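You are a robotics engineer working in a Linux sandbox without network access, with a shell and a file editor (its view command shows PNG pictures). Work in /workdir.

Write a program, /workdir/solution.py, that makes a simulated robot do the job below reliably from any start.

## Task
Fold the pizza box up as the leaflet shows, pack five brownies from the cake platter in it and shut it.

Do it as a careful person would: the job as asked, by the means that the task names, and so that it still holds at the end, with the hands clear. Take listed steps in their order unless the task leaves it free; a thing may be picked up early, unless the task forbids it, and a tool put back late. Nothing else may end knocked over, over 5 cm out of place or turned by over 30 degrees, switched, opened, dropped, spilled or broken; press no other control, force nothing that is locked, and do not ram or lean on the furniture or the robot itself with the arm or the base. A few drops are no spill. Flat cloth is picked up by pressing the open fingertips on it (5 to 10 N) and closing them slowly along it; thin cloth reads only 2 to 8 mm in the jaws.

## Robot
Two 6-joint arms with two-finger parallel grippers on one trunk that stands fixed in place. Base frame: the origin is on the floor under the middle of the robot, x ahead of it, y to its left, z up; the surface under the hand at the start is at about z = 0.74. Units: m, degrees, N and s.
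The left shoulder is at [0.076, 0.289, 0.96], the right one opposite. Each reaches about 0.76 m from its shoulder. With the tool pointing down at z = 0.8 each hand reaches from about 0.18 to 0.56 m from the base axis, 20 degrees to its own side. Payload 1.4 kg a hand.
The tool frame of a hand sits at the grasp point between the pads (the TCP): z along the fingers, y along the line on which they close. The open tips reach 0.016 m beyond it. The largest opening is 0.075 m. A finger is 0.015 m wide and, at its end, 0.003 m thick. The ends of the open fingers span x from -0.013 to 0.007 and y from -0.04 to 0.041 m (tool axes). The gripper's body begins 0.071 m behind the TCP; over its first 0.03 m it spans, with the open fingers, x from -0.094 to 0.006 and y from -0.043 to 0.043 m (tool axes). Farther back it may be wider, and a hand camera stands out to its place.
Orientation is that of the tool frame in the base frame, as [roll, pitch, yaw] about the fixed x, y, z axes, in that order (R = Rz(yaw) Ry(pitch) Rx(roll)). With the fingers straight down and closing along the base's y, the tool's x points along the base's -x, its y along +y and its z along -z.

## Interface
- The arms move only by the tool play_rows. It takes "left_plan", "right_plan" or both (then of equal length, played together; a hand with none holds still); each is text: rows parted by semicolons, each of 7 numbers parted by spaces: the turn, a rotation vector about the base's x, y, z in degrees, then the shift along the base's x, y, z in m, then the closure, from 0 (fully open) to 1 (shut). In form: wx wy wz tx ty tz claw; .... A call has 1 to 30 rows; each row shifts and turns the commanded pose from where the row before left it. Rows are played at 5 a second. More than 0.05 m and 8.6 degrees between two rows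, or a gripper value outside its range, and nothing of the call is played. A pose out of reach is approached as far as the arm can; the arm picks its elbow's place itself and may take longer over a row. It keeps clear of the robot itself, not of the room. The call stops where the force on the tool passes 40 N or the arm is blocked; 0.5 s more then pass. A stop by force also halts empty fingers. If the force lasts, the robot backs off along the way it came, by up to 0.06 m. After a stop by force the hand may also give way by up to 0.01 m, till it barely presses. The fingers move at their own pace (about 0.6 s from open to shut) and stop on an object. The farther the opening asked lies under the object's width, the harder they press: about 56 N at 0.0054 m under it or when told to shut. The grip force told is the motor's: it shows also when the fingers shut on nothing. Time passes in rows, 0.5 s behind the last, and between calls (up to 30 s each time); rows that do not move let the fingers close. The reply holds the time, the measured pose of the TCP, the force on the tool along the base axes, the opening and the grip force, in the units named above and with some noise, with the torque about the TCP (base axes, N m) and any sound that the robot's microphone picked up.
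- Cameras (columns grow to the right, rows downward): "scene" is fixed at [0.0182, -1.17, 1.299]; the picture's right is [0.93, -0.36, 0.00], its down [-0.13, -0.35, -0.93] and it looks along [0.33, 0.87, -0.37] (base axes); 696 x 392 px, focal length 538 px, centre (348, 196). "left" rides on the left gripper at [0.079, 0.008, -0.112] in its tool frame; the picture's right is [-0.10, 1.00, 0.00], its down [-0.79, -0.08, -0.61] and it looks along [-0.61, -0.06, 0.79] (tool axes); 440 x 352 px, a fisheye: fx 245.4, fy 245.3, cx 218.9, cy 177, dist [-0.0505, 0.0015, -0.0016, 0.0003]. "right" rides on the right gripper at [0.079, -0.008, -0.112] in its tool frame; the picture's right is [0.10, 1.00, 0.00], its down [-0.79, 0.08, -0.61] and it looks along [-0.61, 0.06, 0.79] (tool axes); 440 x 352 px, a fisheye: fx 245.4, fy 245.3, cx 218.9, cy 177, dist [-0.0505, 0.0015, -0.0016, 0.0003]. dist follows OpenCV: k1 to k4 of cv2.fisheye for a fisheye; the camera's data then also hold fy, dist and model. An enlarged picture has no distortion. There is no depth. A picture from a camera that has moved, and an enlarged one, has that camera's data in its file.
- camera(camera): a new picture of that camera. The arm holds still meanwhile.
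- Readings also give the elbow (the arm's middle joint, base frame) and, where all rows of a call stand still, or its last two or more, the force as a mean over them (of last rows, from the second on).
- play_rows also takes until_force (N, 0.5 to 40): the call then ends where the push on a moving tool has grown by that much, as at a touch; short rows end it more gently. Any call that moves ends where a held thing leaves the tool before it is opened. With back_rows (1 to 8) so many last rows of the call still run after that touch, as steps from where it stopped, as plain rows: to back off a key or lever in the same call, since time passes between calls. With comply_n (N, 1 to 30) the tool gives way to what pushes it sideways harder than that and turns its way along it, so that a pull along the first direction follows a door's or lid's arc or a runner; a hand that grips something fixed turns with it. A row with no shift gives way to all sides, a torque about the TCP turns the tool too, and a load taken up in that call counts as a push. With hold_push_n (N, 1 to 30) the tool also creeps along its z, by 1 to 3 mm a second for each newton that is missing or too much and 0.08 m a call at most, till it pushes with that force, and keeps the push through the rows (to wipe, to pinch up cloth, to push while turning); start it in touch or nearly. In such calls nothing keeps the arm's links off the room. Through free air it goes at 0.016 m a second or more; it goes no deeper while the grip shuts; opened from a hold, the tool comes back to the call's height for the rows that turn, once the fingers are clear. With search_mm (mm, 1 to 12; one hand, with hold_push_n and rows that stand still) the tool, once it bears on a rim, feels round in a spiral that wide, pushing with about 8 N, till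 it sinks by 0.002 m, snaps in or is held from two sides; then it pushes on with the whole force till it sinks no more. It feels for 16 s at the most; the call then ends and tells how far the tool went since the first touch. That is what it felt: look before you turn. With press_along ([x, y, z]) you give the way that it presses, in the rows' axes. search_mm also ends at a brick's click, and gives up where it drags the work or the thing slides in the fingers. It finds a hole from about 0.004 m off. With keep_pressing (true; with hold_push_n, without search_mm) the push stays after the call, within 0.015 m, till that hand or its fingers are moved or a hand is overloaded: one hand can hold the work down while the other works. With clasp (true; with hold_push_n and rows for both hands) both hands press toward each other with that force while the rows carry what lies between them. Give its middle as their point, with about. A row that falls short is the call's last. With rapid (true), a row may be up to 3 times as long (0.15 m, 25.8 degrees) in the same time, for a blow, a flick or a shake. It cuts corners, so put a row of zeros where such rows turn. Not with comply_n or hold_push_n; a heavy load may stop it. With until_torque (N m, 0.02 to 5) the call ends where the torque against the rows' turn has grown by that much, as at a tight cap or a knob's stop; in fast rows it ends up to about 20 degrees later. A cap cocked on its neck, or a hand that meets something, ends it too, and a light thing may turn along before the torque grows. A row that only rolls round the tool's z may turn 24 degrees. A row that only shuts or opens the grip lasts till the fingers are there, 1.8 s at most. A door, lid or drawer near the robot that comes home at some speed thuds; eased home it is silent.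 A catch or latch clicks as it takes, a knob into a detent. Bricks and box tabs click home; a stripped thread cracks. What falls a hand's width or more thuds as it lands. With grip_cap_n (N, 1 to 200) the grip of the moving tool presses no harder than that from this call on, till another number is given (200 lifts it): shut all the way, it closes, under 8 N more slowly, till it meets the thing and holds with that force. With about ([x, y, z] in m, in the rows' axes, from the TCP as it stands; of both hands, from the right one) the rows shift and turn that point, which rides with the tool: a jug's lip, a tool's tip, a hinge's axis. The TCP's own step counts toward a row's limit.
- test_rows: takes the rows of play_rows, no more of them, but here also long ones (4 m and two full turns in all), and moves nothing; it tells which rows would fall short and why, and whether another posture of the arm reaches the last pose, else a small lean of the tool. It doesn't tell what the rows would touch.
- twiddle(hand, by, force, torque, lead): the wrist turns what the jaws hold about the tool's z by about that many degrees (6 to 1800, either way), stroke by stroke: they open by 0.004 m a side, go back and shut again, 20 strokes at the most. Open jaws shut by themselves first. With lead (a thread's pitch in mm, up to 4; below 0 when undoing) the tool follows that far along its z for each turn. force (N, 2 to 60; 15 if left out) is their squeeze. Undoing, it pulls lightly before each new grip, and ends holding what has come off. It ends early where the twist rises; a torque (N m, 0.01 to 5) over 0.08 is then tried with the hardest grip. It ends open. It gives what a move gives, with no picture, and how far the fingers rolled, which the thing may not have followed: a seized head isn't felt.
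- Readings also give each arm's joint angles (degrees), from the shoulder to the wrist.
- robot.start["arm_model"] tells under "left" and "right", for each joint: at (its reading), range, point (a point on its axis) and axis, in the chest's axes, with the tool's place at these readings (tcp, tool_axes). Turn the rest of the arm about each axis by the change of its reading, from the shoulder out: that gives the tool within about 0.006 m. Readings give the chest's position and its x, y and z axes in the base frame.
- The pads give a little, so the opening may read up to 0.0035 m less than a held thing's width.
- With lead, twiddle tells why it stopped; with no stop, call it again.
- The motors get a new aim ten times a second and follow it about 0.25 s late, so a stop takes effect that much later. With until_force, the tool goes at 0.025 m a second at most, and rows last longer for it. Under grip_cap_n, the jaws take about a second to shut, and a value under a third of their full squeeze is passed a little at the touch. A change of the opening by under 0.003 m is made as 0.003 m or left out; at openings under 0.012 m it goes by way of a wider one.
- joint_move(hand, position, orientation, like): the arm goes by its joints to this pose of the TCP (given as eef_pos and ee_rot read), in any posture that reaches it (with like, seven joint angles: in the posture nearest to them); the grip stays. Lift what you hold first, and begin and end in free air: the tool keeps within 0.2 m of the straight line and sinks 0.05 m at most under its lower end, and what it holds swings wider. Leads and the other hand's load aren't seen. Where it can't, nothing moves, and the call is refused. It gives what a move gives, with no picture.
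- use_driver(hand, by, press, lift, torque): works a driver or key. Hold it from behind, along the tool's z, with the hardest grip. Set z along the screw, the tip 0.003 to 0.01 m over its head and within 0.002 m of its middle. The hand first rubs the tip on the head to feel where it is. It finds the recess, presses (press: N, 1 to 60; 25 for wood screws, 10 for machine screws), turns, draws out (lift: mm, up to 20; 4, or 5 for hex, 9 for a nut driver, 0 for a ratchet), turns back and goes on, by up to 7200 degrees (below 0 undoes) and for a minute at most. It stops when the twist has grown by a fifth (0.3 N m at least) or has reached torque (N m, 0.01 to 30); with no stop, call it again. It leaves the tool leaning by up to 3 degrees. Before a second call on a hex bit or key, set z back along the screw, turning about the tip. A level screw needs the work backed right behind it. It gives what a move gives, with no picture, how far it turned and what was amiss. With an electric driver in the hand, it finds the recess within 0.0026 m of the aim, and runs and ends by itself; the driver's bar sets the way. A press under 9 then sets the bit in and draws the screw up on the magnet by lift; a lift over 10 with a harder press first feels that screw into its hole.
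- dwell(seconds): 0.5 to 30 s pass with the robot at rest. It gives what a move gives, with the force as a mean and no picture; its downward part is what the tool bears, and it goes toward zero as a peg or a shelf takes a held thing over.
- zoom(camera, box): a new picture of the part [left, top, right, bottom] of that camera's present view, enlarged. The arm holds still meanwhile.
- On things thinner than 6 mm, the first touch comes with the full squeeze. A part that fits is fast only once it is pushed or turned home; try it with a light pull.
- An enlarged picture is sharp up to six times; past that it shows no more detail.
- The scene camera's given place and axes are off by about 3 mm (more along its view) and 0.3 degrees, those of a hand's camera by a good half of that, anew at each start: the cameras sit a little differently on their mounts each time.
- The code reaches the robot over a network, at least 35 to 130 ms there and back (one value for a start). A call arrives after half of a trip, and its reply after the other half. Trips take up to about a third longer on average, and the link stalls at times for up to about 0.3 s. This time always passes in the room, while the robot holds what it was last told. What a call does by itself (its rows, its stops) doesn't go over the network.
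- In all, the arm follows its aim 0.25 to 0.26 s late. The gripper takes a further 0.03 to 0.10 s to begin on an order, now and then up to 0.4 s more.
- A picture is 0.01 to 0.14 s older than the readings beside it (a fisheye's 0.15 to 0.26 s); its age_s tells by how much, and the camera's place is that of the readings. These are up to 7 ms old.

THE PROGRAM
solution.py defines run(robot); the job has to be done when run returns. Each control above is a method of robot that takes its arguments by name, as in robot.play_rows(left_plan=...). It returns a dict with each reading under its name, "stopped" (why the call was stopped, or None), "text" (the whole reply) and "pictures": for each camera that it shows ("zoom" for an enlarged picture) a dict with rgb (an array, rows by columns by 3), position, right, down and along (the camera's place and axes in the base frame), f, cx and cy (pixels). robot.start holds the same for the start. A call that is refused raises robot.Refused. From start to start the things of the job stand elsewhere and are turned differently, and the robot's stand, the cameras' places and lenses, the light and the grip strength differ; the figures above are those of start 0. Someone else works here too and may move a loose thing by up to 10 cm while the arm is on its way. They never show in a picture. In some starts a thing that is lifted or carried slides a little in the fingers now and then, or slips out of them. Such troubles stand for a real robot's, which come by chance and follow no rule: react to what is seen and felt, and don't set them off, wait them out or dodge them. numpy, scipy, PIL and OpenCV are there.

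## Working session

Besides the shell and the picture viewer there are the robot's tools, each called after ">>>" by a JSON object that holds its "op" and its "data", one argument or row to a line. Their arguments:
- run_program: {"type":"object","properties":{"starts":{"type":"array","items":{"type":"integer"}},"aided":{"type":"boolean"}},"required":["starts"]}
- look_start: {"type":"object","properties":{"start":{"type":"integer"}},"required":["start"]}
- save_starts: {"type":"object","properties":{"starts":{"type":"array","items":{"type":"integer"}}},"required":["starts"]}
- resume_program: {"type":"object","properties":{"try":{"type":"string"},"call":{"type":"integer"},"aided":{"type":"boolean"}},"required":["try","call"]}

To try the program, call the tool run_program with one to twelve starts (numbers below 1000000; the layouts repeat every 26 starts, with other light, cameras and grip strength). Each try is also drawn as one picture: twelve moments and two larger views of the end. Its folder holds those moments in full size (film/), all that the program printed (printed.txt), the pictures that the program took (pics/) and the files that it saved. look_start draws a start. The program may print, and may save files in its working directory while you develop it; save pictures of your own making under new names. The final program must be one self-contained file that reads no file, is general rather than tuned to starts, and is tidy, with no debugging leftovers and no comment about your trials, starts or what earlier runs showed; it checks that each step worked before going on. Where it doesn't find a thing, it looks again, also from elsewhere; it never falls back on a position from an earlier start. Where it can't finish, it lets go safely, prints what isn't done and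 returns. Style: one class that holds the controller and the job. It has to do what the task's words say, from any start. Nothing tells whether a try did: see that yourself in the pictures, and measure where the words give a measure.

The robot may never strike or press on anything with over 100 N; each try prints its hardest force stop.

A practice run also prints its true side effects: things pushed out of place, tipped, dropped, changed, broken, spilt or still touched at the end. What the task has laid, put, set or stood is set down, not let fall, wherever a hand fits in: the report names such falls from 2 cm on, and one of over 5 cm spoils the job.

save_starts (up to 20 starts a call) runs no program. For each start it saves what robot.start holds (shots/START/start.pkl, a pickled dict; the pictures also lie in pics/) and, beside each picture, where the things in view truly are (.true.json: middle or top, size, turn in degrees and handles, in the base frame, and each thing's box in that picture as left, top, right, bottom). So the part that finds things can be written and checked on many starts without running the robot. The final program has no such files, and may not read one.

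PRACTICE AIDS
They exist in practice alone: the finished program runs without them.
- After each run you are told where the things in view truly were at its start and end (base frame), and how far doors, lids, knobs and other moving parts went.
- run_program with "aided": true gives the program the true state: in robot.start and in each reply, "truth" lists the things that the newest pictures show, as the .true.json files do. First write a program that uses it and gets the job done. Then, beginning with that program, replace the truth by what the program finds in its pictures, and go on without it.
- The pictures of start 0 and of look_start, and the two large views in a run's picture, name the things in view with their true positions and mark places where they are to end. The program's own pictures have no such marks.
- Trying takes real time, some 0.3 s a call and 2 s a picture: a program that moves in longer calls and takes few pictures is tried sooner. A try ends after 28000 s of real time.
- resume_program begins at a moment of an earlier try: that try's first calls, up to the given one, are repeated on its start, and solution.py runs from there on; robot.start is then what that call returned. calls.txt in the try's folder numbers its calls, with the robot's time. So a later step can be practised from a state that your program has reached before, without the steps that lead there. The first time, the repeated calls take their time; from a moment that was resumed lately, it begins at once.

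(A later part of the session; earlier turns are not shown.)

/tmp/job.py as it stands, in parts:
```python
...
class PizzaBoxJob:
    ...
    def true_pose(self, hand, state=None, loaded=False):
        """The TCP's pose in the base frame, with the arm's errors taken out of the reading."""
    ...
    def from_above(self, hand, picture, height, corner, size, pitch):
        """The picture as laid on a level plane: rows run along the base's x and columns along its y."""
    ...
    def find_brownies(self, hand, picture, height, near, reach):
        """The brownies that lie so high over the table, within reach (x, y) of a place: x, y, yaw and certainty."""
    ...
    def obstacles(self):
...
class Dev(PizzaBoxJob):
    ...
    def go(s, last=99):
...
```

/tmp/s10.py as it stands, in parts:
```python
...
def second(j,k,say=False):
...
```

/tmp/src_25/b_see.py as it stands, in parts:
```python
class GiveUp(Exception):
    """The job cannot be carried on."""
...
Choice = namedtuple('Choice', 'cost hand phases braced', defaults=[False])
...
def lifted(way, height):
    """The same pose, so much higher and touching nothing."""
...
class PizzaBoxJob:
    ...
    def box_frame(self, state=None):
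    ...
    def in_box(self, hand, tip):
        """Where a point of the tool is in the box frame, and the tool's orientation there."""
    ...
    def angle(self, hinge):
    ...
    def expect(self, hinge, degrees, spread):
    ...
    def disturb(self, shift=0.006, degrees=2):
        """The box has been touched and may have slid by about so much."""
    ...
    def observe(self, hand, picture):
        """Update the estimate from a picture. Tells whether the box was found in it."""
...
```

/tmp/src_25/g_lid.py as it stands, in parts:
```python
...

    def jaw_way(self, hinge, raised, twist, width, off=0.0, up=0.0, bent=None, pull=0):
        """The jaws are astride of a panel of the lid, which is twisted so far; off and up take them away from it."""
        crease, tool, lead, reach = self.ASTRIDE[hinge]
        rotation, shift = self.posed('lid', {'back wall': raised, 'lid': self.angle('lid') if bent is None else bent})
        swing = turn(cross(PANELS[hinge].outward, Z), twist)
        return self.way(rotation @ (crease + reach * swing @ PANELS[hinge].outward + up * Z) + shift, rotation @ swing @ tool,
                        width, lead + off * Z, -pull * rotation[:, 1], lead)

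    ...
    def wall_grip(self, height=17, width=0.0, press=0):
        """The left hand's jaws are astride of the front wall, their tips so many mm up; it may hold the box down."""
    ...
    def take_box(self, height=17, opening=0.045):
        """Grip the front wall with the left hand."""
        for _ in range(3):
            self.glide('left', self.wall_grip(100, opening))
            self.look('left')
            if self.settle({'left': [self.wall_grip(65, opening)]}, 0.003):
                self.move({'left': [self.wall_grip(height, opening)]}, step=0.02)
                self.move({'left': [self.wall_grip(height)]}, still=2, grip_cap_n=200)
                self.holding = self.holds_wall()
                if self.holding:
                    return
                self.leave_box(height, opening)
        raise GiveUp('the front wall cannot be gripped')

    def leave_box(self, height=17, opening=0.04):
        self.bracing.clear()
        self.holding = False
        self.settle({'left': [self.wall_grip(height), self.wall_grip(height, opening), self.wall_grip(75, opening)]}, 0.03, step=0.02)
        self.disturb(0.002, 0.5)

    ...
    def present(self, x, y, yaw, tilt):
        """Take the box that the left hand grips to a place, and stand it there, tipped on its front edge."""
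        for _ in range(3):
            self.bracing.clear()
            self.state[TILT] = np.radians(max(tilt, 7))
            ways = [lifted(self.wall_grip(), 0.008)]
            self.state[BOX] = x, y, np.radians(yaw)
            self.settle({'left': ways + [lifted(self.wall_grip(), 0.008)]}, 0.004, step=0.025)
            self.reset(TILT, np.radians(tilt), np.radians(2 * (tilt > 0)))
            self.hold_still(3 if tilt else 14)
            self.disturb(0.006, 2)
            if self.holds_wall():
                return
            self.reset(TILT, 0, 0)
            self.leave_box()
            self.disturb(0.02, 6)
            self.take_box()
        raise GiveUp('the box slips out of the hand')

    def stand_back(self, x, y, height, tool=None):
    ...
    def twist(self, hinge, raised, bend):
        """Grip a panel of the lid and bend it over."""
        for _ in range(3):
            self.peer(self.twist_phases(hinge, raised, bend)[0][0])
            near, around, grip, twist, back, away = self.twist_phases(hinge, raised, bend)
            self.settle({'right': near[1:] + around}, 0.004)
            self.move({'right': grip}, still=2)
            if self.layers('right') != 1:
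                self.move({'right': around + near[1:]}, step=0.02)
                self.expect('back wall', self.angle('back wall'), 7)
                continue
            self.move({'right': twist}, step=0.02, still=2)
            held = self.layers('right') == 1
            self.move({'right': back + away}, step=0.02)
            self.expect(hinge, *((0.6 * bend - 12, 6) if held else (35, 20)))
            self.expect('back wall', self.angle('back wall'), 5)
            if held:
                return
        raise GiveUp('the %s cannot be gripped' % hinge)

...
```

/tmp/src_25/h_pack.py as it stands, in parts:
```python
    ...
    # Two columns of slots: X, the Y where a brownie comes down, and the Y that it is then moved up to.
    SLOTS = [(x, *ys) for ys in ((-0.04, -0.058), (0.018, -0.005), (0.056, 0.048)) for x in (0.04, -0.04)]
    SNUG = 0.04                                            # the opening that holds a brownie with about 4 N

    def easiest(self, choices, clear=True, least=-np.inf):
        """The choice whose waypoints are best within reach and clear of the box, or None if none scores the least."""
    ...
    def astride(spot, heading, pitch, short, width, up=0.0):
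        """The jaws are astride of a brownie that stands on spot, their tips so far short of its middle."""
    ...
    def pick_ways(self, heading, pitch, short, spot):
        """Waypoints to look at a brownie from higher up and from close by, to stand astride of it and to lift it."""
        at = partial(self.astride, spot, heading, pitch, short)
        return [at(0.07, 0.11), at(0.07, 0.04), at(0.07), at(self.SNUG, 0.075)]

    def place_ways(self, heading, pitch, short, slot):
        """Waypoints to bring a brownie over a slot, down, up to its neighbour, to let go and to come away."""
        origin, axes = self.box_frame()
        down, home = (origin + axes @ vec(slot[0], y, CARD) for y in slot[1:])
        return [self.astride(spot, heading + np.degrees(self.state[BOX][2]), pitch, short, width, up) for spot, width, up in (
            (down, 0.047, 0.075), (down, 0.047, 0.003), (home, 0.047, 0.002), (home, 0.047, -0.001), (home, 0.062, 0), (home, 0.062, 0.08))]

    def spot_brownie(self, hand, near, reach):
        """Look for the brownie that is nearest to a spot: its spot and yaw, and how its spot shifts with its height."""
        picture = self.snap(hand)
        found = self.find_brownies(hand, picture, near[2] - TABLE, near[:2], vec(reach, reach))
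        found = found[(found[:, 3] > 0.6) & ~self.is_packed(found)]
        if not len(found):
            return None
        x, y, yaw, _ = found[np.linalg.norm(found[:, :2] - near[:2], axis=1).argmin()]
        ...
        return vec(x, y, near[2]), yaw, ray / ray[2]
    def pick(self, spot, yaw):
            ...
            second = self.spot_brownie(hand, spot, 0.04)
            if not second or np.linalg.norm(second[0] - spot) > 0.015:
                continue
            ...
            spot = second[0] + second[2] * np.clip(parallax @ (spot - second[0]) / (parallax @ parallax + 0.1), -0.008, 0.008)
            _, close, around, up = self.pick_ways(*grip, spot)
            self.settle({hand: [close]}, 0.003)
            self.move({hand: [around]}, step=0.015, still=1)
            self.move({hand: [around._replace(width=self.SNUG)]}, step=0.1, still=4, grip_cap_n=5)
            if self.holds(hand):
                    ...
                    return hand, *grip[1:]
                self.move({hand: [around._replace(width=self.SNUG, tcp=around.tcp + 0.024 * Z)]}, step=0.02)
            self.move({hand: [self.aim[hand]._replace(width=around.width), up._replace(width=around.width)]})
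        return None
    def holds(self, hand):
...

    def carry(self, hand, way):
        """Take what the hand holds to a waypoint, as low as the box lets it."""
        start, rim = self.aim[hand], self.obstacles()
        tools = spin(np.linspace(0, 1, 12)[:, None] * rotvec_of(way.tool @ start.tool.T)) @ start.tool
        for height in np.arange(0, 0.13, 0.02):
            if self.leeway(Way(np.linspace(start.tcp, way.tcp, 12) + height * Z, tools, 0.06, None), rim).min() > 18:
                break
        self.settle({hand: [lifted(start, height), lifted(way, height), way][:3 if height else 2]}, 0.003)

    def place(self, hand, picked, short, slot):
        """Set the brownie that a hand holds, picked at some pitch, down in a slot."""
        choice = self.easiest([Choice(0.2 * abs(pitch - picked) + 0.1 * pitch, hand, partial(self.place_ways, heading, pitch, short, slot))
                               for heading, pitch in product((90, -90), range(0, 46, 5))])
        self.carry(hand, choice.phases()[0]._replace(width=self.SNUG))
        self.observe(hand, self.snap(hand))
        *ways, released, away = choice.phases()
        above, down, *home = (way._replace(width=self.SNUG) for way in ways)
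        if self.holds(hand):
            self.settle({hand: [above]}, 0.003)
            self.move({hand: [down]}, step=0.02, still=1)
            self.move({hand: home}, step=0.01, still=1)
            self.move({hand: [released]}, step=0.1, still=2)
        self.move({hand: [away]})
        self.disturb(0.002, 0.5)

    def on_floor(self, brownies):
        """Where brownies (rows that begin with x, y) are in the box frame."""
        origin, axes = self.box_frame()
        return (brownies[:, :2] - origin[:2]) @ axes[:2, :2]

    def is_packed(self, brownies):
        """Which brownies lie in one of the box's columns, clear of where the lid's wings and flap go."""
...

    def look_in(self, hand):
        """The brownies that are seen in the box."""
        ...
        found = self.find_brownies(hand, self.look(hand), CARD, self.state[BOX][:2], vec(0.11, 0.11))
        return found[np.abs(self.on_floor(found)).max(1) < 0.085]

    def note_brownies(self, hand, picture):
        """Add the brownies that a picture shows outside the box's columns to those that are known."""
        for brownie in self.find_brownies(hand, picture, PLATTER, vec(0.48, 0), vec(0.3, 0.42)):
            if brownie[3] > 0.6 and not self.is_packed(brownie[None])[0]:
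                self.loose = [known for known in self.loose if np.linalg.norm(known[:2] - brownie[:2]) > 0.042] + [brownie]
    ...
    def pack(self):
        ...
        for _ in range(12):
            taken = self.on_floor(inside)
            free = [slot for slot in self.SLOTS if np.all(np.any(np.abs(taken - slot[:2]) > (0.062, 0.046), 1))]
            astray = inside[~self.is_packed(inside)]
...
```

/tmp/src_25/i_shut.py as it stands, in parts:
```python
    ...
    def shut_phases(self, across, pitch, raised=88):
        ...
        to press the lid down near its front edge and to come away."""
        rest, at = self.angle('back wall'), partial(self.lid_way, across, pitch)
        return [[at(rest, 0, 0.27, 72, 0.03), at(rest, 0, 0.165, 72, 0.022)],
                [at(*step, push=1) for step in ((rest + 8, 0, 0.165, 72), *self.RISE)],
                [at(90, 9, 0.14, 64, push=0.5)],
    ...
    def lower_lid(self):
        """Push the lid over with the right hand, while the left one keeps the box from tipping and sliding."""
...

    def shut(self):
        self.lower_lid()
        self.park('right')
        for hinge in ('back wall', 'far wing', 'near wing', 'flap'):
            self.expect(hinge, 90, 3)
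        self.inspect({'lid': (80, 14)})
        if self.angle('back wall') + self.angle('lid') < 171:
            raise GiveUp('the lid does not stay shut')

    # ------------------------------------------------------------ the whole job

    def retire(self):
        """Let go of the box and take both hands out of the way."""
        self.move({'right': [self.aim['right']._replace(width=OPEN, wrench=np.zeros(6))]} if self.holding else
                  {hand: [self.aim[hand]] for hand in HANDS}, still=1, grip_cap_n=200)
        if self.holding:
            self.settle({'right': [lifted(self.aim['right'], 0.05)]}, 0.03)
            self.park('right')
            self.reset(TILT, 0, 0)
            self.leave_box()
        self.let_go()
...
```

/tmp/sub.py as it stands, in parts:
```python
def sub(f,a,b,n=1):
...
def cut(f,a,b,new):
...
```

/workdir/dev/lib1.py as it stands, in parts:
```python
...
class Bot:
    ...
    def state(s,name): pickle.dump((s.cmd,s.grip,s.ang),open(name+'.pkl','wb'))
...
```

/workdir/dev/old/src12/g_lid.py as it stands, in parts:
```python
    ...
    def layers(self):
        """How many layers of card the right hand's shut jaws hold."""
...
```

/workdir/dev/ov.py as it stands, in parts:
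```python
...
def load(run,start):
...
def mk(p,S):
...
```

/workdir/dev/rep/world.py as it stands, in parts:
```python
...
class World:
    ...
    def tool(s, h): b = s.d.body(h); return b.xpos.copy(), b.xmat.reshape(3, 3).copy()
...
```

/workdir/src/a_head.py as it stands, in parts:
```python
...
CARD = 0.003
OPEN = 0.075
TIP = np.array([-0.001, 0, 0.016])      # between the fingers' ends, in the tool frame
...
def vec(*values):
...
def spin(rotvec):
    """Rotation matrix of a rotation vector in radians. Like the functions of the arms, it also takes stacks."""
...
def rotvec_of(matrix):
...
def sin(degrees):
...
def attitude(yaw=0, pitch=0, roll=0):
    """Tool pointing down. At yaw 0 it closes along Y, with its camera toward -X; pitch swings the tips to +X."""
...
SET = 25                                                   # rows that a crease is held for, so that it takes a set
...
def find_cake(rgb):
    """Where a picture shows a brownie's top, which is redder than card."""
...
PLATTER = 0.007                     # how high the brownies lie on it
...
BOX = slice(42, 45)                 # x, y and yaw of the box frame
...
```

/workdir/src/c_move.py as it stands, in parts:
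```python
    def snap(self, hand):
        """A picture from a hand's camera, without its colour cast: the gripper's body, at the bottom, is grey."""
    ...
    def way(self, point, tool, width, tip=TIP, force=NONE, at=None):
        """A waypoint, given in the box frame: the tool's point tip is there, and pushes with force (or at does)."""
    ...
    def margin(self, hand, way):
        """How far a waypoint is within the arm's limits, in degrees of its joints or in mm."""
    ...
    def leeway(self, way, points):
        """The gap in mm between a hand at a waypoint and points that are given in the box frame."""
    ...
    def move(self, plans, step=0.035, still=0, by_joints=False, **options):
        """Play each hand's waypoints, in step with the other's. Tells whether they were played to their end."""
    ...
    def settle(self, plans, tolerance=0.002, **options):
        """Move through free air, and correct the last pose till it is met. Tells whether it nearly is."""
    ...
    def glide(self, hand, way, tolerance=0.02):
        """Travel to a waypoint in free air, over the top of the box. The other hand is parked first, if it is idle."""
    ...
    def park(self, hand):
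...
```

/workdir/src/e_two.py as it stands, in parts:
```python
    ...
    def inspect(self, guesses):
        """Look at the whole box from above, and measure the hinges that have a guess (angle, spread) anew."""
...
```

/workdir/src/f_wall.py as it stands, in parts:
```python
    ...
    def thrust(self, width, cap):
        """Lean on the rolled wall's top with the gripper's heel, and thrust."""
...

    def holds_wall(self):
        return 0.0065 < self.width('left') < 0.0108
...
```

```bash
cd /workdir; dev/mk.sh /tmp/e.py; grep -n "def find_brownies" -A22 src/b_see.py; grep -n "def from_above" -A12 src/b_see.py; sed -n 1,32p src/b_see.py; sed -n 1,25p dev/vev.py
```

```text
261:    def find_brownies(self, hand, picture, height, near, reach):
262-        """The brownies that lie so high over the table, within reach (x, y) of a place: x, y, yaw and certainty."""
263-        pitch, corner = 0.002, near - reach - BROWNIE[0]
264-        view = self.from_above(hand, picture, height + BROWNIE[2], corner, tuple((2 * (near - corner) / pitch).astype(int)), pitch)
265-        return find_squares(find_cake(view), round(BROWNIE[0] / pitch)) * [pitch, pitch, 1, 1] + [*corner, 0, 0]
178:    def from_above(self, hand, picture, height, corner, size, pitch):
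179-        """The picture as laid on a level plane: rows run along the base's x and columns along its y."""
180-        place, axes = self.eye(hand, picture, self.state)
181-        rows, columns = np.indices(size)
182-        points = np.stack([corner[0] + rows * pitch, corner[1] + columns * pitch, np.full(size, TABLE + height)], -1)
183-        pixels = project(picture, (points - place) @ axes).astype(np.float32)
184-        return cv2.remap(picture['rgb'], pixels[..., 0], pixels[..., 1], cv2.INTER_LINEAR)
185-
186-    def search(self, hand, picture):
187-        """Guesses of the state, with the box wherever on the table its shape matches the picture best."""
188-        pitch, corner, half = 0.005, vec(-0.3, -0.85), 90
189-        _, warmth, light = colour_planes(self.from_above(hand, picture, CARD, corner, (280, 340), pitch))
190-        evidence = np.where(warmth > 0.13, 1, np.where(light > DARK, -1, 0)).astype(np.float32)


class GiveUp(Exception):
    """The job cannot be carried on."""


Way = namedtuple('Way', 'tcp tool width wrench')                # a waypoint: true pose, opening, push on the world
# One way to do a step: phases() gives lists of waypoints, and braced tells that the other hand holds the box down.
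Choice = namedtuple('Choice', 'cost hand phases braced', defaults=[False])


def stack(ways):
    return Way(*map(np.array, zip(*ways)))


def lifted(way, height):
    """The same pose, so much higher and touching nothing."""
    return way._replace(tcp=way.tcp + height * Z, wrench=0 * way.wrench)


class PizzaBoxJob:
    """Estimates where the box and the hands truly are, moves the soft arms, and does the job."""

    def __init__(self, robot):
        self.robot, self.reading = robot, robot.start
        self.root = {hand: vec(0.06, y, 0) + robot.start['chest position'] for hand, y in zip(HANDS, (0.3, -0.3))}
        self.state = np.zeros(TILT + 1)
        self.state[BOX] = 0.4, 0, 0
        self.spread = np.diag(np.r_[ARM_SPREAD, ARM_SPREAD, 0.2, 0.2, 0.5, [0.003] * len(HINGES), WOBBLE_SPREAD, 0] ** 2)
        self.sighted, self.loose, self.clicks, self.holding = set(), [], 0, False
        self.table_edge = self.platter_edge = None
        self.lag, self.shy = {hand: np.zeros(6) for hand in HANDS}, dict.fromkeys(HANDS, 0.003)
# vev.py RUN... : re-run observe on all logged pictures; prints failures and errors
import sys,os; sys.path.insert(0,'/workdir/dev')
from ov import *
from multiprocessing import Pool
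def balanced(run,st):
    P,S=load(run,st); G={}
    for p in P:
        h=p['hand']
        if h not in G:
            j=mk(p,S); j.gain={h:np.ones(3)}
            if int(run)<63: j.balance(h,p['pic'])
            G[h]=j.gain[h]
        p['pic']={**p['pic'],'rgb':np.clip(p['pic']['rgb']*G[h],0,255).astype(np.uint8)}
    return P,S
def one(a):
    run,st=a; P,S=balanced(run,st); R=[]
    for p in P:
        j=mk(p,S); pr={n:j.angle(n) for n in HINGES}; d0={n:j.doubt(n) for n in HINGES}; ok=j.observe(p['hand'],p['pic'])
        e=j.state[BOX]*[1e3,1e3,57.3]-p['box']*[1e3,1e3,1]
        R.append(dict(id='%s/%s/%d'%(run,st,p['n']),ok=ok,m=j.match,e=e,A={n:(j.angle(n),p['ang'].get(n,0),j.doubt(n),pr[n],d0[n]) for n in HINGES}))
    return R
if __name__=='__main__':
    jobs=[tuple(re.findall(r'(\d+)_start(\d+)',d)[0]) for r in sys.argv[1:] for d in sorted(glob.glob('/workdir/runs/%s_start*'%r if '_' not in r else '/workdir/runs/'+r)) if os.path.exists(d+'/pics.pkl')]
    RR=Pool(2).map(one,jobs,1); pickle.dump(RR,open('/tmp/vev.pkl','wb'))
    R=[r for x in RR for r in x]; print(len(R),'looks, fails',sum(not r['ok'] for r in R),'anew ok',sum(r['ok'] and r['m'][2] for r in R))
```

```bash
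cd /workdir; cat > /tmp/b1.py <<'E'
import sys; sys.path.insert(0,'/workdir/dev')
from ov import *
P,S=load('086','13'); ims=[]
for p in P:
    if p['n'] in (497,500,502,504,512,515,533,535,560,563):
        j=mk(p,S); tip=j.true_pose(p['hand'])[0]; near=tip[:2]+[.012,0]
        f=j.find_brownies(p['hand'],p['pic'],PLATTER,near,vec(.04,.04)); print(p['n'],(tip*1e3).round(),(f*[1e3,1e3,1,100]).round().tolist())
        v=j.from_above(p['hand'],p['pic'],.027,near-.088,(88,88),.002); m=(find_cake(v)*255).astype(np.uint8)
        ims.append(np.concatenate([cv2.resize(p['pic']['rgb'],(220,176)),cv2.resize(v,(220,220)),cv2.resize(np.dstack([m]*3),(220,220))],0))
cv2.imwrite('/tmp/a.png',np.concatenate(ims[:6],1)[...,::-1])
E
python3 /tmp/b1.py
```

```text
Traceback (most recent call last):
  File "/tmp/b1.py", line 10, in <module>
    cv2.imwrite('/tmp/a.png',np.concatenate(ims[:6],1)[...,::-1])
                             ~~~~~~~~~~~~~~^^^^^^^^^^^
ValueError: need at least one array to concatenate
```

View /tmp/a.png

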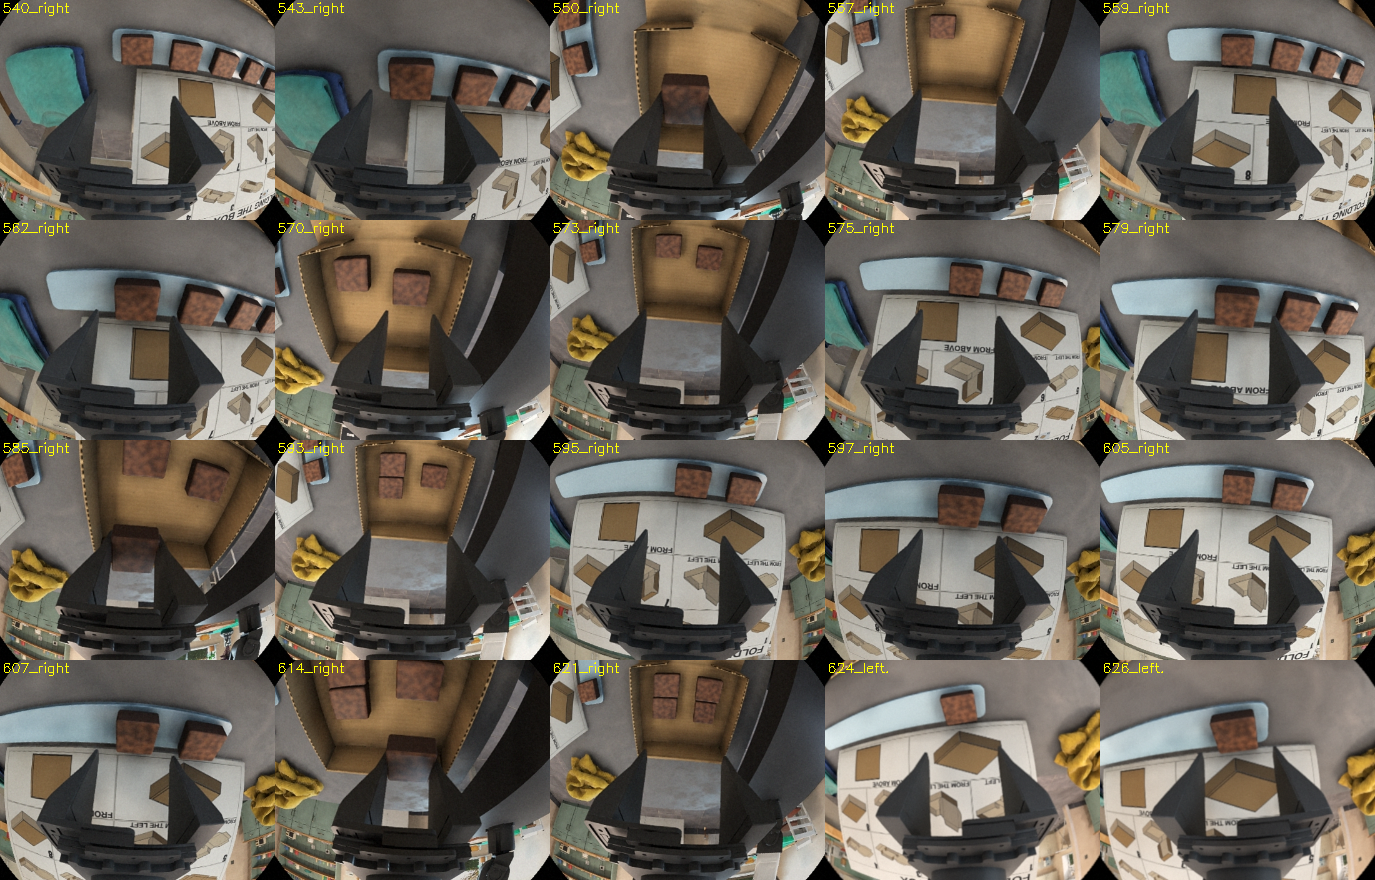

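```bash
cd /workdir; cat > /tmp/b1.py <<'E'
import sys; sys.path.insert(0,'/workdir/dev')
from ov import *
import json
P,S=load('086','13'); ims=[]
T=pickle.load(open('/workdir/runs/086_start13/trace.pkl','rb')); cams=[t for t in T if t[1]=='camera']; F=sorted(glob.glob('/workdir/runs/086_start13/pics/*.png'),key=lambda f:int(f.split('/')[-1].split('_')[0]))
print(len(cams),len(F)); F=F[-len(cams):]
p=[q for q in P if q['n']<497][-1]; raw={t[0]:f for t,f in zip(cams,F)}
g=p['pic']['rgb'].mean((0,1))/cv2.imread(raw[p['n']])[...,::-1].mean((0,1)); print(g)
for t in cams:
    if t[0] in (497,500,502,504,512,515,560,563):
        c=json.load(open(raw[t[0]][:-4]+'.json')); pic={**p['pic'],**{k:np.array(c[k]) for k in ('position','right','down','along')},'rgb':np.clip(cv2.imread(raw[t[0]])[...,::-1]*g,0,255).astype(np.uint8)}
        j=mk(p,S); j.reading=t[3]; tip=j.true_pose('right')[0]; near=tip[:2]+[.012,0]
        f=j.find_brownies('right',pic,PLATTER,near,vec(.04,.04)); print(t[0],(tip*1e3).round(),(f*[1e3,1e3,1,100]).round().tolist())
        v=j.from_above('right',pic,.027,near-.088,(88,88),.002); m=(find_cake(v)*255).astype(np.uint8)
        ims.append(np.concatenate([cv2.resize(pic['rgb'],(220,176)),cv2.resize(v,(220,220)),cv2.resize(np.dstack([m]*3),(220,220))],0))
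cv2.imwrite('/tmp/a.png',np.concatenate(ims[:6],1)[...,::-1])
E
python3 /tmp/b1.py
```

```text
141 144
[1. 1. 1.]Traceback (most recent call last):
  File "/tmp/b1.py", line 12, in <module>
    j=mk(p,S); j.reading=t[3]; tip=j.true_pose('right')[0]; near=tip[:2]+[.012,0]
                                   ~~~~~~~~~~~^^^^^^^^^
  File "/tmp/job.py", line 422, in true_pose
    q = inverse(self.root[hand], *self.read_pose(hand))[0]
                                  ~~~~~~~~~~~~~~^^^^^^
  File "/tmp/job.py", line 416, in read_pose
    return (np.array(self.reading[hand + '_eef_pos']),
                     ~~~~~~~~~~~~^^^^^^^^^^^^^^^^^^^
KeyError: 'right_eef_pos'
```

```bash
cd /workdir; sed -i "s/j.reading=t\[3\]; tip/j.reading=[x for x in T if x[0]==t[0]-1][0][3]; tip/" /tmp/b1.py; python3 /tmp/b1.py
```

```text
141 144
[1. 1. 1.]
497 [693. -88. 877.] [[699.0, -14.0, 0.0, 79.0], [706.0, -90.0, 0.0, 74.0]]
500 [687. -91. 801.] [[683.0, -21.0, 0.0, 77.0], [688.0, -93.0, 0.0, 75.0]]
502 [689. -88. 875.] [[702.0, -88.0, 0.0, 82.0], [698.0, -12.0, 0.0, 78.0]]
504 [681. -88. 801.] [[689.0, -89.0, 0.0, 78.0], [683.0, -16.0, 0.0, 76.0]]
512 [692. -16. 870.] [[701.0, -13.0, 0.0, 87.0], [702.0, 63.0, 0.0, 78.0], [711.0, -88.0, -18.0, 58.0]]
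515 [681. -21. 803.] [[686.0, -19.0, 0.0, 79.0], [690.0, -90.0, 0.0, 76.0], [686.0, 52.0, 0.0, 74.0]]
560 [693. -93. 867.] [[702.0, -90.0, 0.0, 88.0], [698.0, -15.0, 0.0, 79.0]]
563 [687. -91. 800.] [[693.0, -88.0, 0.0, 80.0], [687.0, -15.0, 0.0, 78.0]]
```

View /tmp/a.png

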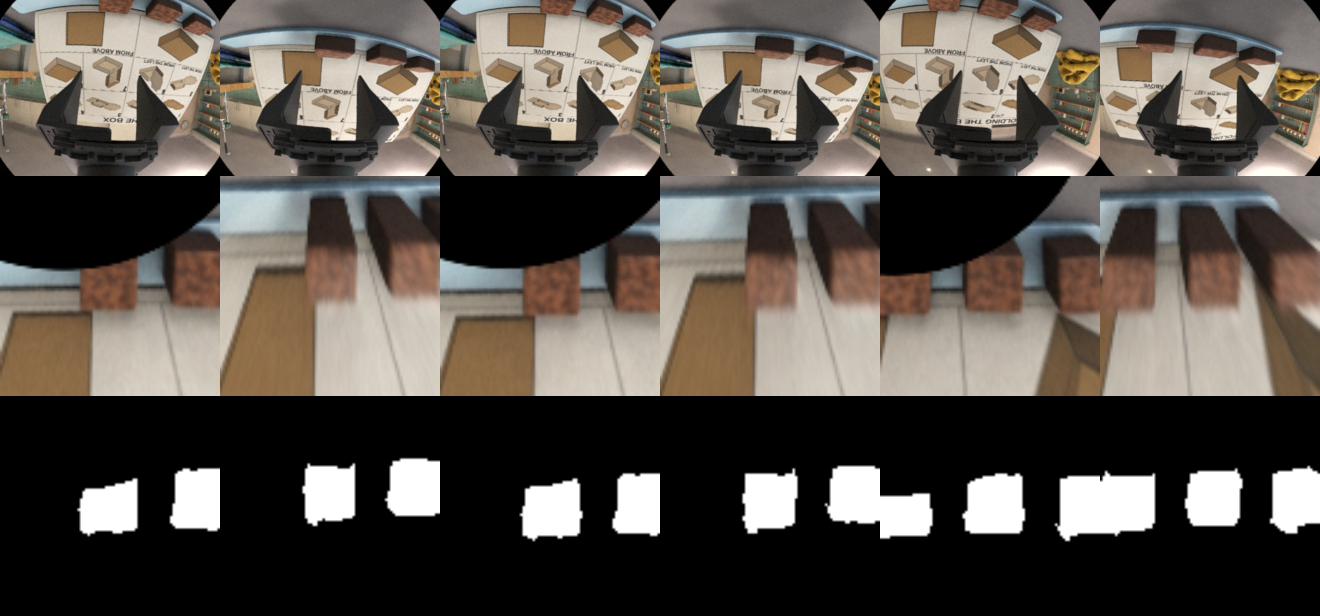

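```bash
cd /workdir; cat > /tmp/p2.py <<'E'
exec(open('/tmp/sub.py').read())
f='h_pack.py'
sub(f,"((-0.04, -0.058), (0.018, -0.005), (0.056, 0.048))","((-0.045, -0.059), (0.012, -0.009), (0.055, 0.041))")
sub(f,"SNUG = 0.04  ","SNUG = 0.0418")
sub(f,"return [at(0.07, 0.11), at(0.07, 0.04), at(0.07), at(self.SNUG, 0.075)]",
 "return [self.astride(spot, heading, pitch, short + 0.06 * sin(pitch) ** 2, 0.07, 0.11), at(0.07, 0.04), at(0.07), at(self.SNUG, 0.028)]")
sub(f,"(down, 0.047, 0.075), (down, 0.047, 0.003), (home, 0.047, 0.002), (home, 0.047, -0.001), (home, 0.062, 0), (home, 0.062, 0.08))]",
 "(down, 0.047, 0.07), (down, 0.047, 0.005), (home, 0.047, 0.004), (home, 0.047, 0.001), (home, 0.062, 0.001), (home, 0.062, 0.08))]")
sub(f,"        found = found[(found[:, 3] > 0.6) & ~self.is_packed(found)]\n","        found = found[(found[:, 3] > 0.6) & (self.is_inside(found) == self.is_inside(near[None]))]\n")
cut(f,"            if not second or np.linalg.norm","            _, close, around",'''            if not second:
                continue
            parallax = second[2] - slope                   # the two views differ if the hand's height is not as reckoned
            rise = np.clip(parallax @ (spot - second[0]) / (parallax @ parallax + 0.1), -0.008, 0.008)
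            if np.linalg.norm(spot - second[0] - rise * parallax) > 0.014:
                continue
            spot = second[0] + second[2] * [rise, rise, np.clip(rise, -0.004, 0.002)]
''')
sub(f,"still=4, grip_cap_n=5)","still=4, grip_cap_n=4.5)")
sub(f,"around.tcp + 0.024 * Z","around.tcp + 0.012 * Z")
sub(f,"up._replace(width=around.width)]})","lifted(around, 0.075)]})")
cut(f,"    def carry","    def on_floor",'''    def carry(self, hand, way):
        """Take the brownie that a hand holds to a waypoint over the box. It stays low till it is beside the box."""
        start, (origin, axes) = self.aim[hand], self.box_frame()
        tip, swing = (way.tcp + way.tool @ TIP - origin) @ axes, rotvec_of(way.tool @ start.tool.T)
        ways = [start]
        if self.in_box(hand, TIP)[0][0] > 0.15:
            ways = [self.way(vec(0.155, tip[1], 0.04), axes.T @ spin(share * swing) @ start.tool, self.SNUG) for share in (1, 0.75, 0.5, 0.25, 0)]
            ways = [stop for stop in ways if self.margin(hand, stop) > 3 and self.leeway(stop, self.obstacles()) > 8][:1] or [start]
            self.move({hand: ways})
        if self.holds(hand):
            self.move({hand: [lifted(ways[0], max(way.tcp[2] - ways[0].tcp[2], 0))]}, step=0.025)
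            self.settle({hand: [way]}, 0.005)

    def place(self, hand, picked, short, slot):
        """Set the brownie that a hand holds, picked at some pitch, down in a slot."""
        choice = self.easiest([Choice(0.2 * abs(pitch - picked) + 0.1 * pitch, hand, partial(self.place_ways, heading, pitch, short, slot))
                               for heading, pitch in product((90, -90), range(0, 46, 5))])
        *ways, released, away = choice.phases()
        above, down, *home = (way._replace(width=self.SNUG) for way in ways)
        self.carry(hand, above)
        if self.holds(hand):
            self.move({hand: [down]}, step=0.02, still=1)
            self.move({hand: home}, step=0.01, still=1)
            self.move({hand: [released]}, step=0.1, still=2)
            self.move({hand: [away]})
        self.disturb(0.002, 0.5)

''')
cut(f,"    def is_packed","    def look_in",'''    def is_inside(self, brownies):
        return np.abs(self.on_floor(brownies)).max(1) < 0.09

    def is_packed(self, brownies):
        """Which brownies lie in one of the box's columns, clear of where the lid's wings and flap go."""
        across, along = self.on_floor(brownies).T
        return (np.abs(np.abs(across) - 0.04) < 0.02) & (np.abs(along + 0.01) < 0.067)

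''')
sub(f,"return found[np.abs(self.on_floor(found)).max(1) < 0.085]","return found[self.is_inside(found)]")
sub(f,"not self.is_packed(brownie[None])[0]","not self.is_inside(brownie[None])[0]")
sub(f,"outside the box's columns","outside the box")
sub(f,"            taken = self.on_floor(inside)\n","            taken = self.on_floor(inside[self.is_packed(inside)])\n")
f='g_lid.py'
sub(f,"self.move({'left': [self.wall_grip(height)]}, still=2, grip_cap_n=200)","self.move({'left': [self.wall_grip(height)]}, still=4, grip_cap_n=self.WALL_GRIP)")
sub(f,"self.wall_grip(75, opening)]}, 0.03, step=0.02)","self.wall_grip(75, opening)]}, 0.03, step=0.02, grip_cap_n=200)")
sub(f,"    def jaw_way(","    WALL_GRIP = 28                                         # a harder grip would squeeze the wall's tabs out of their slots\n\n    def jaw_way(")
sub(f,"            self.move({'right': grip}, still=2)\n","            self.move({'right': grip}, still=2, grip_cap_n=200)\n")
sub(f,"""step=0.02, still=2)
            held = self.layers('right') == 1
""","""step=0.02, still=SET if 'wing' in hinge else 2)
            held = self.layers('right') > 0
""")
sub(f,"            self.expect('back wall', self.angle('back wall'), 5)\n","            self.expect('back wall', self.angle('back wall'), 5)\n            self.expect('lid', self.angle('lid'), 3)\n")
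sub(f,"""        self.leave_box()
        self.expect('back wall', 24, 7)
""","""        self.leave_box()
        self.expect('back wall', 24, 7)
        self.expect('lid', -3, 7)
        self.press_wall()
""")
sub('f_wall.py',"    def holds_wall(self):",'''    def press_phases(self, across, yaw):
        """Waypoints to come over the locked wall with the shut fingers' ends across it, to lean on it, and to thrust."""
        def at(up, press=0):
            return self.way(vec(across, 0.099 - 0.002 * sin(yaw), 0.054 + up), attitude(yaw), 0, force=-press * Z)

        return [at(0.04), at(0.012), at(0), at(0, 8), at(0, 30), at(-0.021, 40)]

    def press_wall(self):
        """Press the locked wall's top flat again, after the box was handled by it."""
        choice = self.easiest([Choice(60 * abs(across), 'left', partial(self.press_phases, across, yaw))
                               for across, yaw in product((0, 0.03, 0.06, -0.03), (90, -90))], False)
        self.glide('left', choice.phases()[0])
        self.observe('left', self.snap('left'))
        above, near, *down, thrust = choice.phases()
        self.settle({'left': [near]}, 0.002)
        self.move({'left': down}, step=0.012, still=2)
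        self.move({'left': [thrust]}, step=0.1)
        self.move({'left': down[-1:]}, step=0.015, still=SET)
        self.settle({'left': [down[1], near, above]}, 0.03, step=0.02)
        self.disturb(0.002, 0.5)

    def holds_wall(self):''')
f='i_shut.py'
sub(f,"""        rest, at = self.angle('back wall'), partial(self.lid_way, across, pitch)
        return [[at(rest, 0, 0.27, 72, 0.03), at(rest, 0, 0.165, 72, 0.022)],
                [at(*step, push=1) for step in ((rest + 8, 0, 0.165, 72), *self.RISE)],""",
"""        rest, bent, at = self.angle('back wall'), self.angle('lid'), partial(self.lid_way, across, pitch)
        return [[at(rest, bent, 0.27, 72, 0.03), at(rest, bent, 0.165, 72, 0.022)],
                [at(*step, push=1) for step in ((rest + 8, bent, 0.165, 72), *self.RISE)],""")
cut(f,"    def shut(self)","    # ------------------------------------------------------------ the whole",'''    def shut(self):
        for _ in range(3):
            self.lower_lid()
            self.park('right')
            self.glide('left', self.way(vec(0, 0.02, 0.17), attitude(-80), OPEN))
            picture = self.snap('left')
            if len(self.find_brownies('left', picture, CARD, self.state[BOX][:2], vec(0.05, 0.05))) < 2:
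                break
            self.inspect({'back wall': (45, 20), 'lid': (10, 25)})
        else:
            raise GiveUp('the lid does not go down')
        for hinge in ('back wall', 'far wing', 'near wing', 'flap'):
            self.expect(hinge, 90, 3)
        self.expect('lid', 86, 4)
        self.press_wall()
        self.inspect({'lid': (80, 14)})
        if self.angle('back wall') + self.angle('lid') < 171:
            raise GiveUp('the lid does not stay shut')

''')
E
python3 /tmp/p2.py; dev/mk.sh /tmp/e.py; cat /tmp/l6.py; sed -n 32,176p src/b_see.py
```

```text
exec(open('/workdir/dev/rep/lab.py').read())
def f(seed):
    j=setup(seed,(.37,0,0),dict(fS=(92,91),nS=(92,91),fFE=(85,90),nFE=(85,90),fBE=(85,85),nBE=(85,85),FW=(90,90),WT=(90,90),IW=(90,90)),log='/tmp/rep/l%d.txt'%seed)
    j.stage=5; t=time.time()
    try: j.go()
    except GiveUp as e: return 'GIVEUP %s'%e
    except Exception: return traceback.format_exc()[-600:]
    return ' '.join('%s%.0f'%(short(n),a) for n,a in j.w.angles().items())+' t%.0f real%.0f'%(j.w.t,time.time()-t)
def g(seed):
    j=setup(seed,(.37,0,0),dict(fS=(92,91),nS=(92,91),fFE=(85,90),nFE=(85,90),fBE=(85,85),nBE=(85,85),FW=(90,90),WT=(90,90),IW=(90,90)),log='/tmp/rep/l%d.txt'%seed,blind=False)
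    j.stage=5; t=time.time()
    try: j.go()
    except GiveUp as e: return 'GIVEUP %s'%e
    except Exception: return traceback.format_exc()[-600:]
    return ' '.join('%s%.0f'%(short(n),a) for n,a in j.w.angles().items())+' t%.0f real%.0f'%(j.w.t,time.time()-t)
for r in pmap(g,(1,4)): print(r)
        self.lag, self.shy = {hand: np.zeros(6) for hand in HANDS}, dict.fromkeys(HANDS, 0.003)
        self.aim, self.command, self.joints, self.gain, self.bracing = {}, {}, {}, {}, set()
        for hand in HANDS:
            self.rebase(hand, self.width(hand), stopped=True)

    # ------------------------------------------------------------ where things are

    def width(self, hand):
        return self.reading[hand + '_grip_width']

    def read_pose(self, hand):
        return (np.array(self.reading[hand + '_eef_pos']),
                Rotation.from_euler('xyz', self.reading[hand + '_ee_rot'], degrees=True).as_matrix())

    def true_pose(self, hand, state=None, loaded=False):
        """The TCP's pose in the base frame, with the arm's errors taken out of the reading."""
        errors = (self.state if state is None else state)[ARM[hand]]
        q = inverse(self.root[hand], *self.read_pose(hand))[0]
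        jacobian, weight = forward(self.root[hand], q)[2:4]
        q = q + errors[:6] + errors[6:12] * weight
        if loaded:
            q = q + FLEX * jacobian.T @ np.r_[self.reading[hand + '_contact_force'], self.reading[hand + '_ft_torque']] / STIFFNESS
        return forward(self.root[hand] + errors[12:15], q)[:2]

    def box_frame(self, state=None):
        x, y, yaw, tilt = (self.state if state is None else state)[np.r_[BOX, TILT]]
        level = spin(yaw * Z)
        axes = level @ spin(-tilt * X)
        return vec(x, y, TABLE) + (level - axes) @ (0.103 * Y), axes

    def in_box(self, hand, tip):
        """Where a point of the tool is in the box frame, and the tool's orientation there."""
        tcp, tool = self.true_pose(hand, loaded=True)
        origin, axes = self.box_frame()
        return (tcp + tool @ tip - origin) @ axes, axes.T @ tool

    def angle(self, hinge):
        return np.degrees(self.state[FOLDS][HINGES.index(hinge)])

    def doubt(self, hinge):
        index = FOLDS.start + HINGES.index(hinge)
        return np.degrees(np.sqrt(self.spread[index, index]))

    def reset(self, index, value, spread):
        """Put a fresh guess in the place of a part of the state."""
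        index = np.atleast_1d(np.arange(len(self.state))[index])
        self.state[index] = value
        self.spread[index, :] = self.spread[:, index] = 0
        self.spread[index, index] = np.square(spread)

    def expect(self, hinge, degrees, spread):
        self.reset(FOLDS.start + HINGES.index(hinge), np.radians(degrees), np.radians(spread))

    def disturb(self, shift=0.006, degrees=2):
        """The box has been touched and may have slid by about so much."""
        self.spread[BOX, BOX] += np.diag(vec(shift, shift, np.radians(degrees)) ** 2)
        self.spread[FOLDS, FOLDS] += np.diag(np.radians(1.5 * (self.state[FOLDS] > 0.1)) ** 2)

    def mount(self, hand, picture, state):
        """The camera's place and axes in the tool frame."""
        tcp, tool = self.read_pose(hand)
        errors = state[ARM[hand]]
        axes = tool.T @ np.stack([picture['right'], picture['down'], picture['along']], 1)
        return (picture['position'] - tcp) @ tool + errors[15:18], spin(errors[18:21]) @ axes

    def eye(self, hand, picture, state):
        """The camera's place and axes in the base frame."""
        tcp, tool = self.true_pose(hand, state, loaded=np.any(self.aim[hand].wrench))
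        place, axes = self.mount(hand, picture, state)
        return tcp + tool @ place + state[WOBBLE][:3], spin(state[WOBBLE][3:]) @ tool @ axes

    def eye_in_box(self, hand, picture, state):
        place, axes = self.eye(hand, picture, state)
        origin, box = self.box_frame(state)
        return (place - origin) @ box, box.T @ axes

    def slopes(self, function, state, hand):
        """Derivatives of a function of the state, by the entries that bear on this hand's camera."""
        value = function(state)
        result = np.zeros((len(value), len(state)))
        for index in np.r_[ARM[hand], BOX, WOBBLE, TILT]:
            nudged = state.copy()
            nudged[index] += 1e-5
            result[:, index] = (function(nudged) - value) / 1e-5
        return result

    def solve(self, state, slopes, misses, weights):
        """One step of the iterated Kalman filter: the state and spread that explain the misses at state."""
        information = slopes.T @ (slopes * weights[:, None])
        spread = np.linalg.solve(np.eye(len(state)) + self.spread @ information, self.spread)
        step = spread @ (slopes.T @ (weights * (misses + slopes @ (state - self.state))))
        return self.state + step, (spread + spread.T) / 2

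    def learn_fingertips(self, hand, picture):
        """Calibrate the camera's mount on the two fingertips, if both are seen against the card."""
        tips = np.array([[0.0058, side * (self.width(hand) / 2 + 0.002), 0.0148] for side in (-1, 1)])

        def pixels(state):
            place, axes = self.mount(hand, picture, state)
            return project(picture, (tips - place) @ axes).ravel()

        planes = colour_planes(picture['rgb'])
        found = [find_fingertip(planes, pixel) for pixel in pixels(self.state).reshape(2, 2)]
        if all(pixel is not None for pixel in found):
            misses = np.ravel(found) - pixels(self.state)
            if np.abs(misses).max() < 11:
                self.state, self.spread = self.solve(self.state, self.slopes(pixels, self.state, hand), misses,
                                                     1 / vec(2, 1, 2, 1) ** 2)

    def fit(self, hand, picture, state, reaches):
        """Fit the box's outline to a picture, from a first guess: state, spread, share and count of matches."""
        planes = colour_planes(picture['rgb'])
        spread = self.spread
        for reach in reaches:
            place, axes = self.eye_in_box(hand, picture, state)
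            shape = fold_blank(state[FOLDS])
            panel, point, aside, along, bare = outline_from(shape, place)
            panel, point, aside, along = panel[bare], point[bare], aside[bare], along[bare]
            pixel = project(picture, (point - place) @ axes)
            gradient = np.stack([project(picture, (point + 1e-5 * e - place) @ axes) - pixel for e in np.eye(3)], -1) / 1e-5
            normal = np.einsum('nij,nj->ni', gradient, along)[:, ::-1] * [-1, 1]
            normal *= (np.sign(np.einsum('ni,nij,nj->n', normal, gradient, aside)) / np.linalg.norm(normal, axis=1))[:, None]
            offset, found, clear = find_edges(planes, pixel, normal, reach)
            if found.sum() < 12:
                return state, spread, 0, 0
            pull = np.einsum('ni,nij->nj', normal, gradient)[found]
            panel, point, offset = panel[found], point[found], offset[found]

            def pose(trial):
                moved, turned = self.eye_in_box(hand, picture, trial)
                return np.r_[moved, rotvec_of(turned @ axes.T)]

            slopes = -np.c_[pull, cross(point - place, pull)] @ self.slopes(pose, state, hand)
            for number, hinge in enumerate(HINGES):
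                rotation, shift = shape[0][number + 1], shape[1][number + 1]
                swing = cross(rotation @ cross(PANELS[hinge].outward, Z), point - rotation @ PANELS[hinge].hinge - shift)
                slopes[:, FOLDS.start + number] = (pull * swing).sum(1) * MOVED_BY[panel, number]
            better = state
            for _ in range(3):
                left = offset - slopes @ (better - state)
                weights = 1 / (1 + (left / (reach / 4)) ** 2) / max(1.2, reach / 2) ** 2
                better, spread = self.solve(state, slopes, offset, weights)
            state = better
        matches = np.sum(np.abs(left) < 1.5)
        return state, spread, matches / max(np.sum(clear | found), 1), matches
```

```bash
cd /workdir; (time python3 /tmp/l6.py) 2>&1 | tail -12; grep -E "MARK|GIVEUP|OOR|out of reach|MISS" /tmp/rep/l1.txt | cut -c1-160 | head -20; (time timeout 300 python3 dev/rep/run.py 1,4) 2>&1 | tail -8 | cut -c1-400
```

```text
GIVEUP the lid does not stay shut
GIVEUP the lid does not stay shut

real	0m38.188s
user	1m8.223s
sys	0m0.179s
#25 t58 twist:1532 B359,296,-20.8 tilt16 WT=89 IW=91 BW=35 L=2 FL=-8 fW=96 |r 90,-259,152 w25.0 g0 F1,-1,1  right hand out of reach, approached as far as the ar
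#36 t87 twist:1532 B359,246,-10.5 tilt14 BW=37 L=3 FL=-11 nW=96 |r -87,-273,219 w25.0 g0 F0,-0,-2  right hand out of reach, approached as far as the arm can: ro
MARK stage6 #67 t150 FW=90 WT=89 IW=90 BW=30 L=-7 FL=99 fS=91 fFE=90 fBE=88 fW=94 nS=91 nFE=90 nBE=88 nW=95
MISS l 8
MARK stage7 #169 t297 FW=90 WT=89 IW=90 BW=30 L=-7 FL=99 fS=91 fFE=90 fBE=87 fW=94 nS=91 nFE=90 nBE=87 nW=95
MISS r 9
#183 t324 backstop:1809 B293,130,2.3 IW=91 |l -17,116,29 w0.0 g42 F-1,8,8  left hand out of reach, approached as far as the arm can: row 1 (row 1: it would meet
#184 t325 lower_lid:1824  |l -16,116,29 w0.0 g42 F-1,9,8  left hand out of reach, approached as far as the arm can: row 1 (row 1: it would meet the robot; short
#186 t330 lower_lid:1828 B304,127,8.2 tilt21 BW=79 L=52 FL=107 fBE=132 nBE=137 |r 42,108,214 w0.0 g42 F-8,-2,19  right hand out of reach, approached as far as t
#191 t345 lower_lid:1834 FL=100 |r 41,43,19 w0.0 g42 F0,-0,4  right hand out of reach, approached as far as the arm can: row 17 (row 17: it would meet the robot
#192 t346 lower_lid:1835  |r 41,42,19 w0.0 g42 F2,0,2  right hand out of reach, approached as far as the arm can: row 1 (row 1: it would meet the robot; short b
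#210 t383 backstop:1809  |l -18,112,32 w0.0 g42 F-1,2,1  left hand out of reach, approached as far as the arm can: row 9 (row 9: it would meet the robot; short 
#211 t384 backstop:1809  |l -17,112,33 w0.0 g42 F0,-1,-0  left hand out of reach, approached as far as the arm can: row 1 (row 1: it would meet the robot; short
#212 t384 backstop:1809  |l -17,112,32 w0.0 g42 F-1,1,0  left hand out of reach, approached as far as the arm can: row 1 (row 1: it would meet the robot; short 
MISS l 5
#213 t385 lower_lid:1824  |l -17,112,32 w0.0 g42 F1,-1,-3  left hand out of reach, approached as far as the arm can: row 1 (row 1: it would meet the robot; shor
#217 t398 lower_lid:1834 B305,123,7.8 FL=93 |r -67,69,47 w0.0 g42 F1,2,11  right hand out of reach, approached as far as the arm can: row 17 (row 17: it would m
#218 t399 lower_lid:1835  |r -68,69,47 w0.0 g42 F-2,1,12  right hand out of reach, approached as far as the arm can: row 1 (row 1: it would meet the robot; shor
#220 t402 park:832 FL=94 |r -67,55,198 w0.0 g42 F-1,-1,0  right hand out of reach, approached as far as the arm can: row 1 (row 1: joint 4 at its limit; short b
#222 t408 shut:1845  |l -11,231,230 w0.0 g42 F1,-1,-1  left hand out of reach, approached as far as the arm can: row 2 (row 2: joint 4 at its limit; short by 0.
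1: stage1 #17 t20; stage2 #87 t143; stage3 #104 t178; stage4 #148 t259; stage5 #222 t424; stage6 #294 t584; stage7 #396 t727; GIVEUP the front wall cannot be gripped MARK stop #414 t752 FW=58 WT=46 IW=73 BW=29 L=-5 FL=99 fS=90 fFE=88 fBE=97 fW=90 nS=90 nFE=88 nBE=86 nW=95; MARK end #416 t755 FW=57 WT=47 IW=71 BW=29 L=-5 FL=99 fS=89 fFE=87 fBE=97 fW=90 nS=89 nFE=87 nBE=86 nW=95;  | real 70s hardest
4: stage1 #17 t19; stage2 #123 t205; stage3 #141 t241; stage4 #187 t335; GIVEUP the front wall does not lock MARK stop #297 t576 FW=52 WT=3 IW=76 fS=81 fFE=81 fBE=96 nS=82 nFE=84 nBE=98; MARK end #301 t585 FW=52 WT=3 IW=76 fS=81 fFE=81 fBE=96 nS=81 nFE=83 nBE=98;  | real 53s hardest 51

real	1m10.339s
user	2m2.246s
sys	0m0.257s
```

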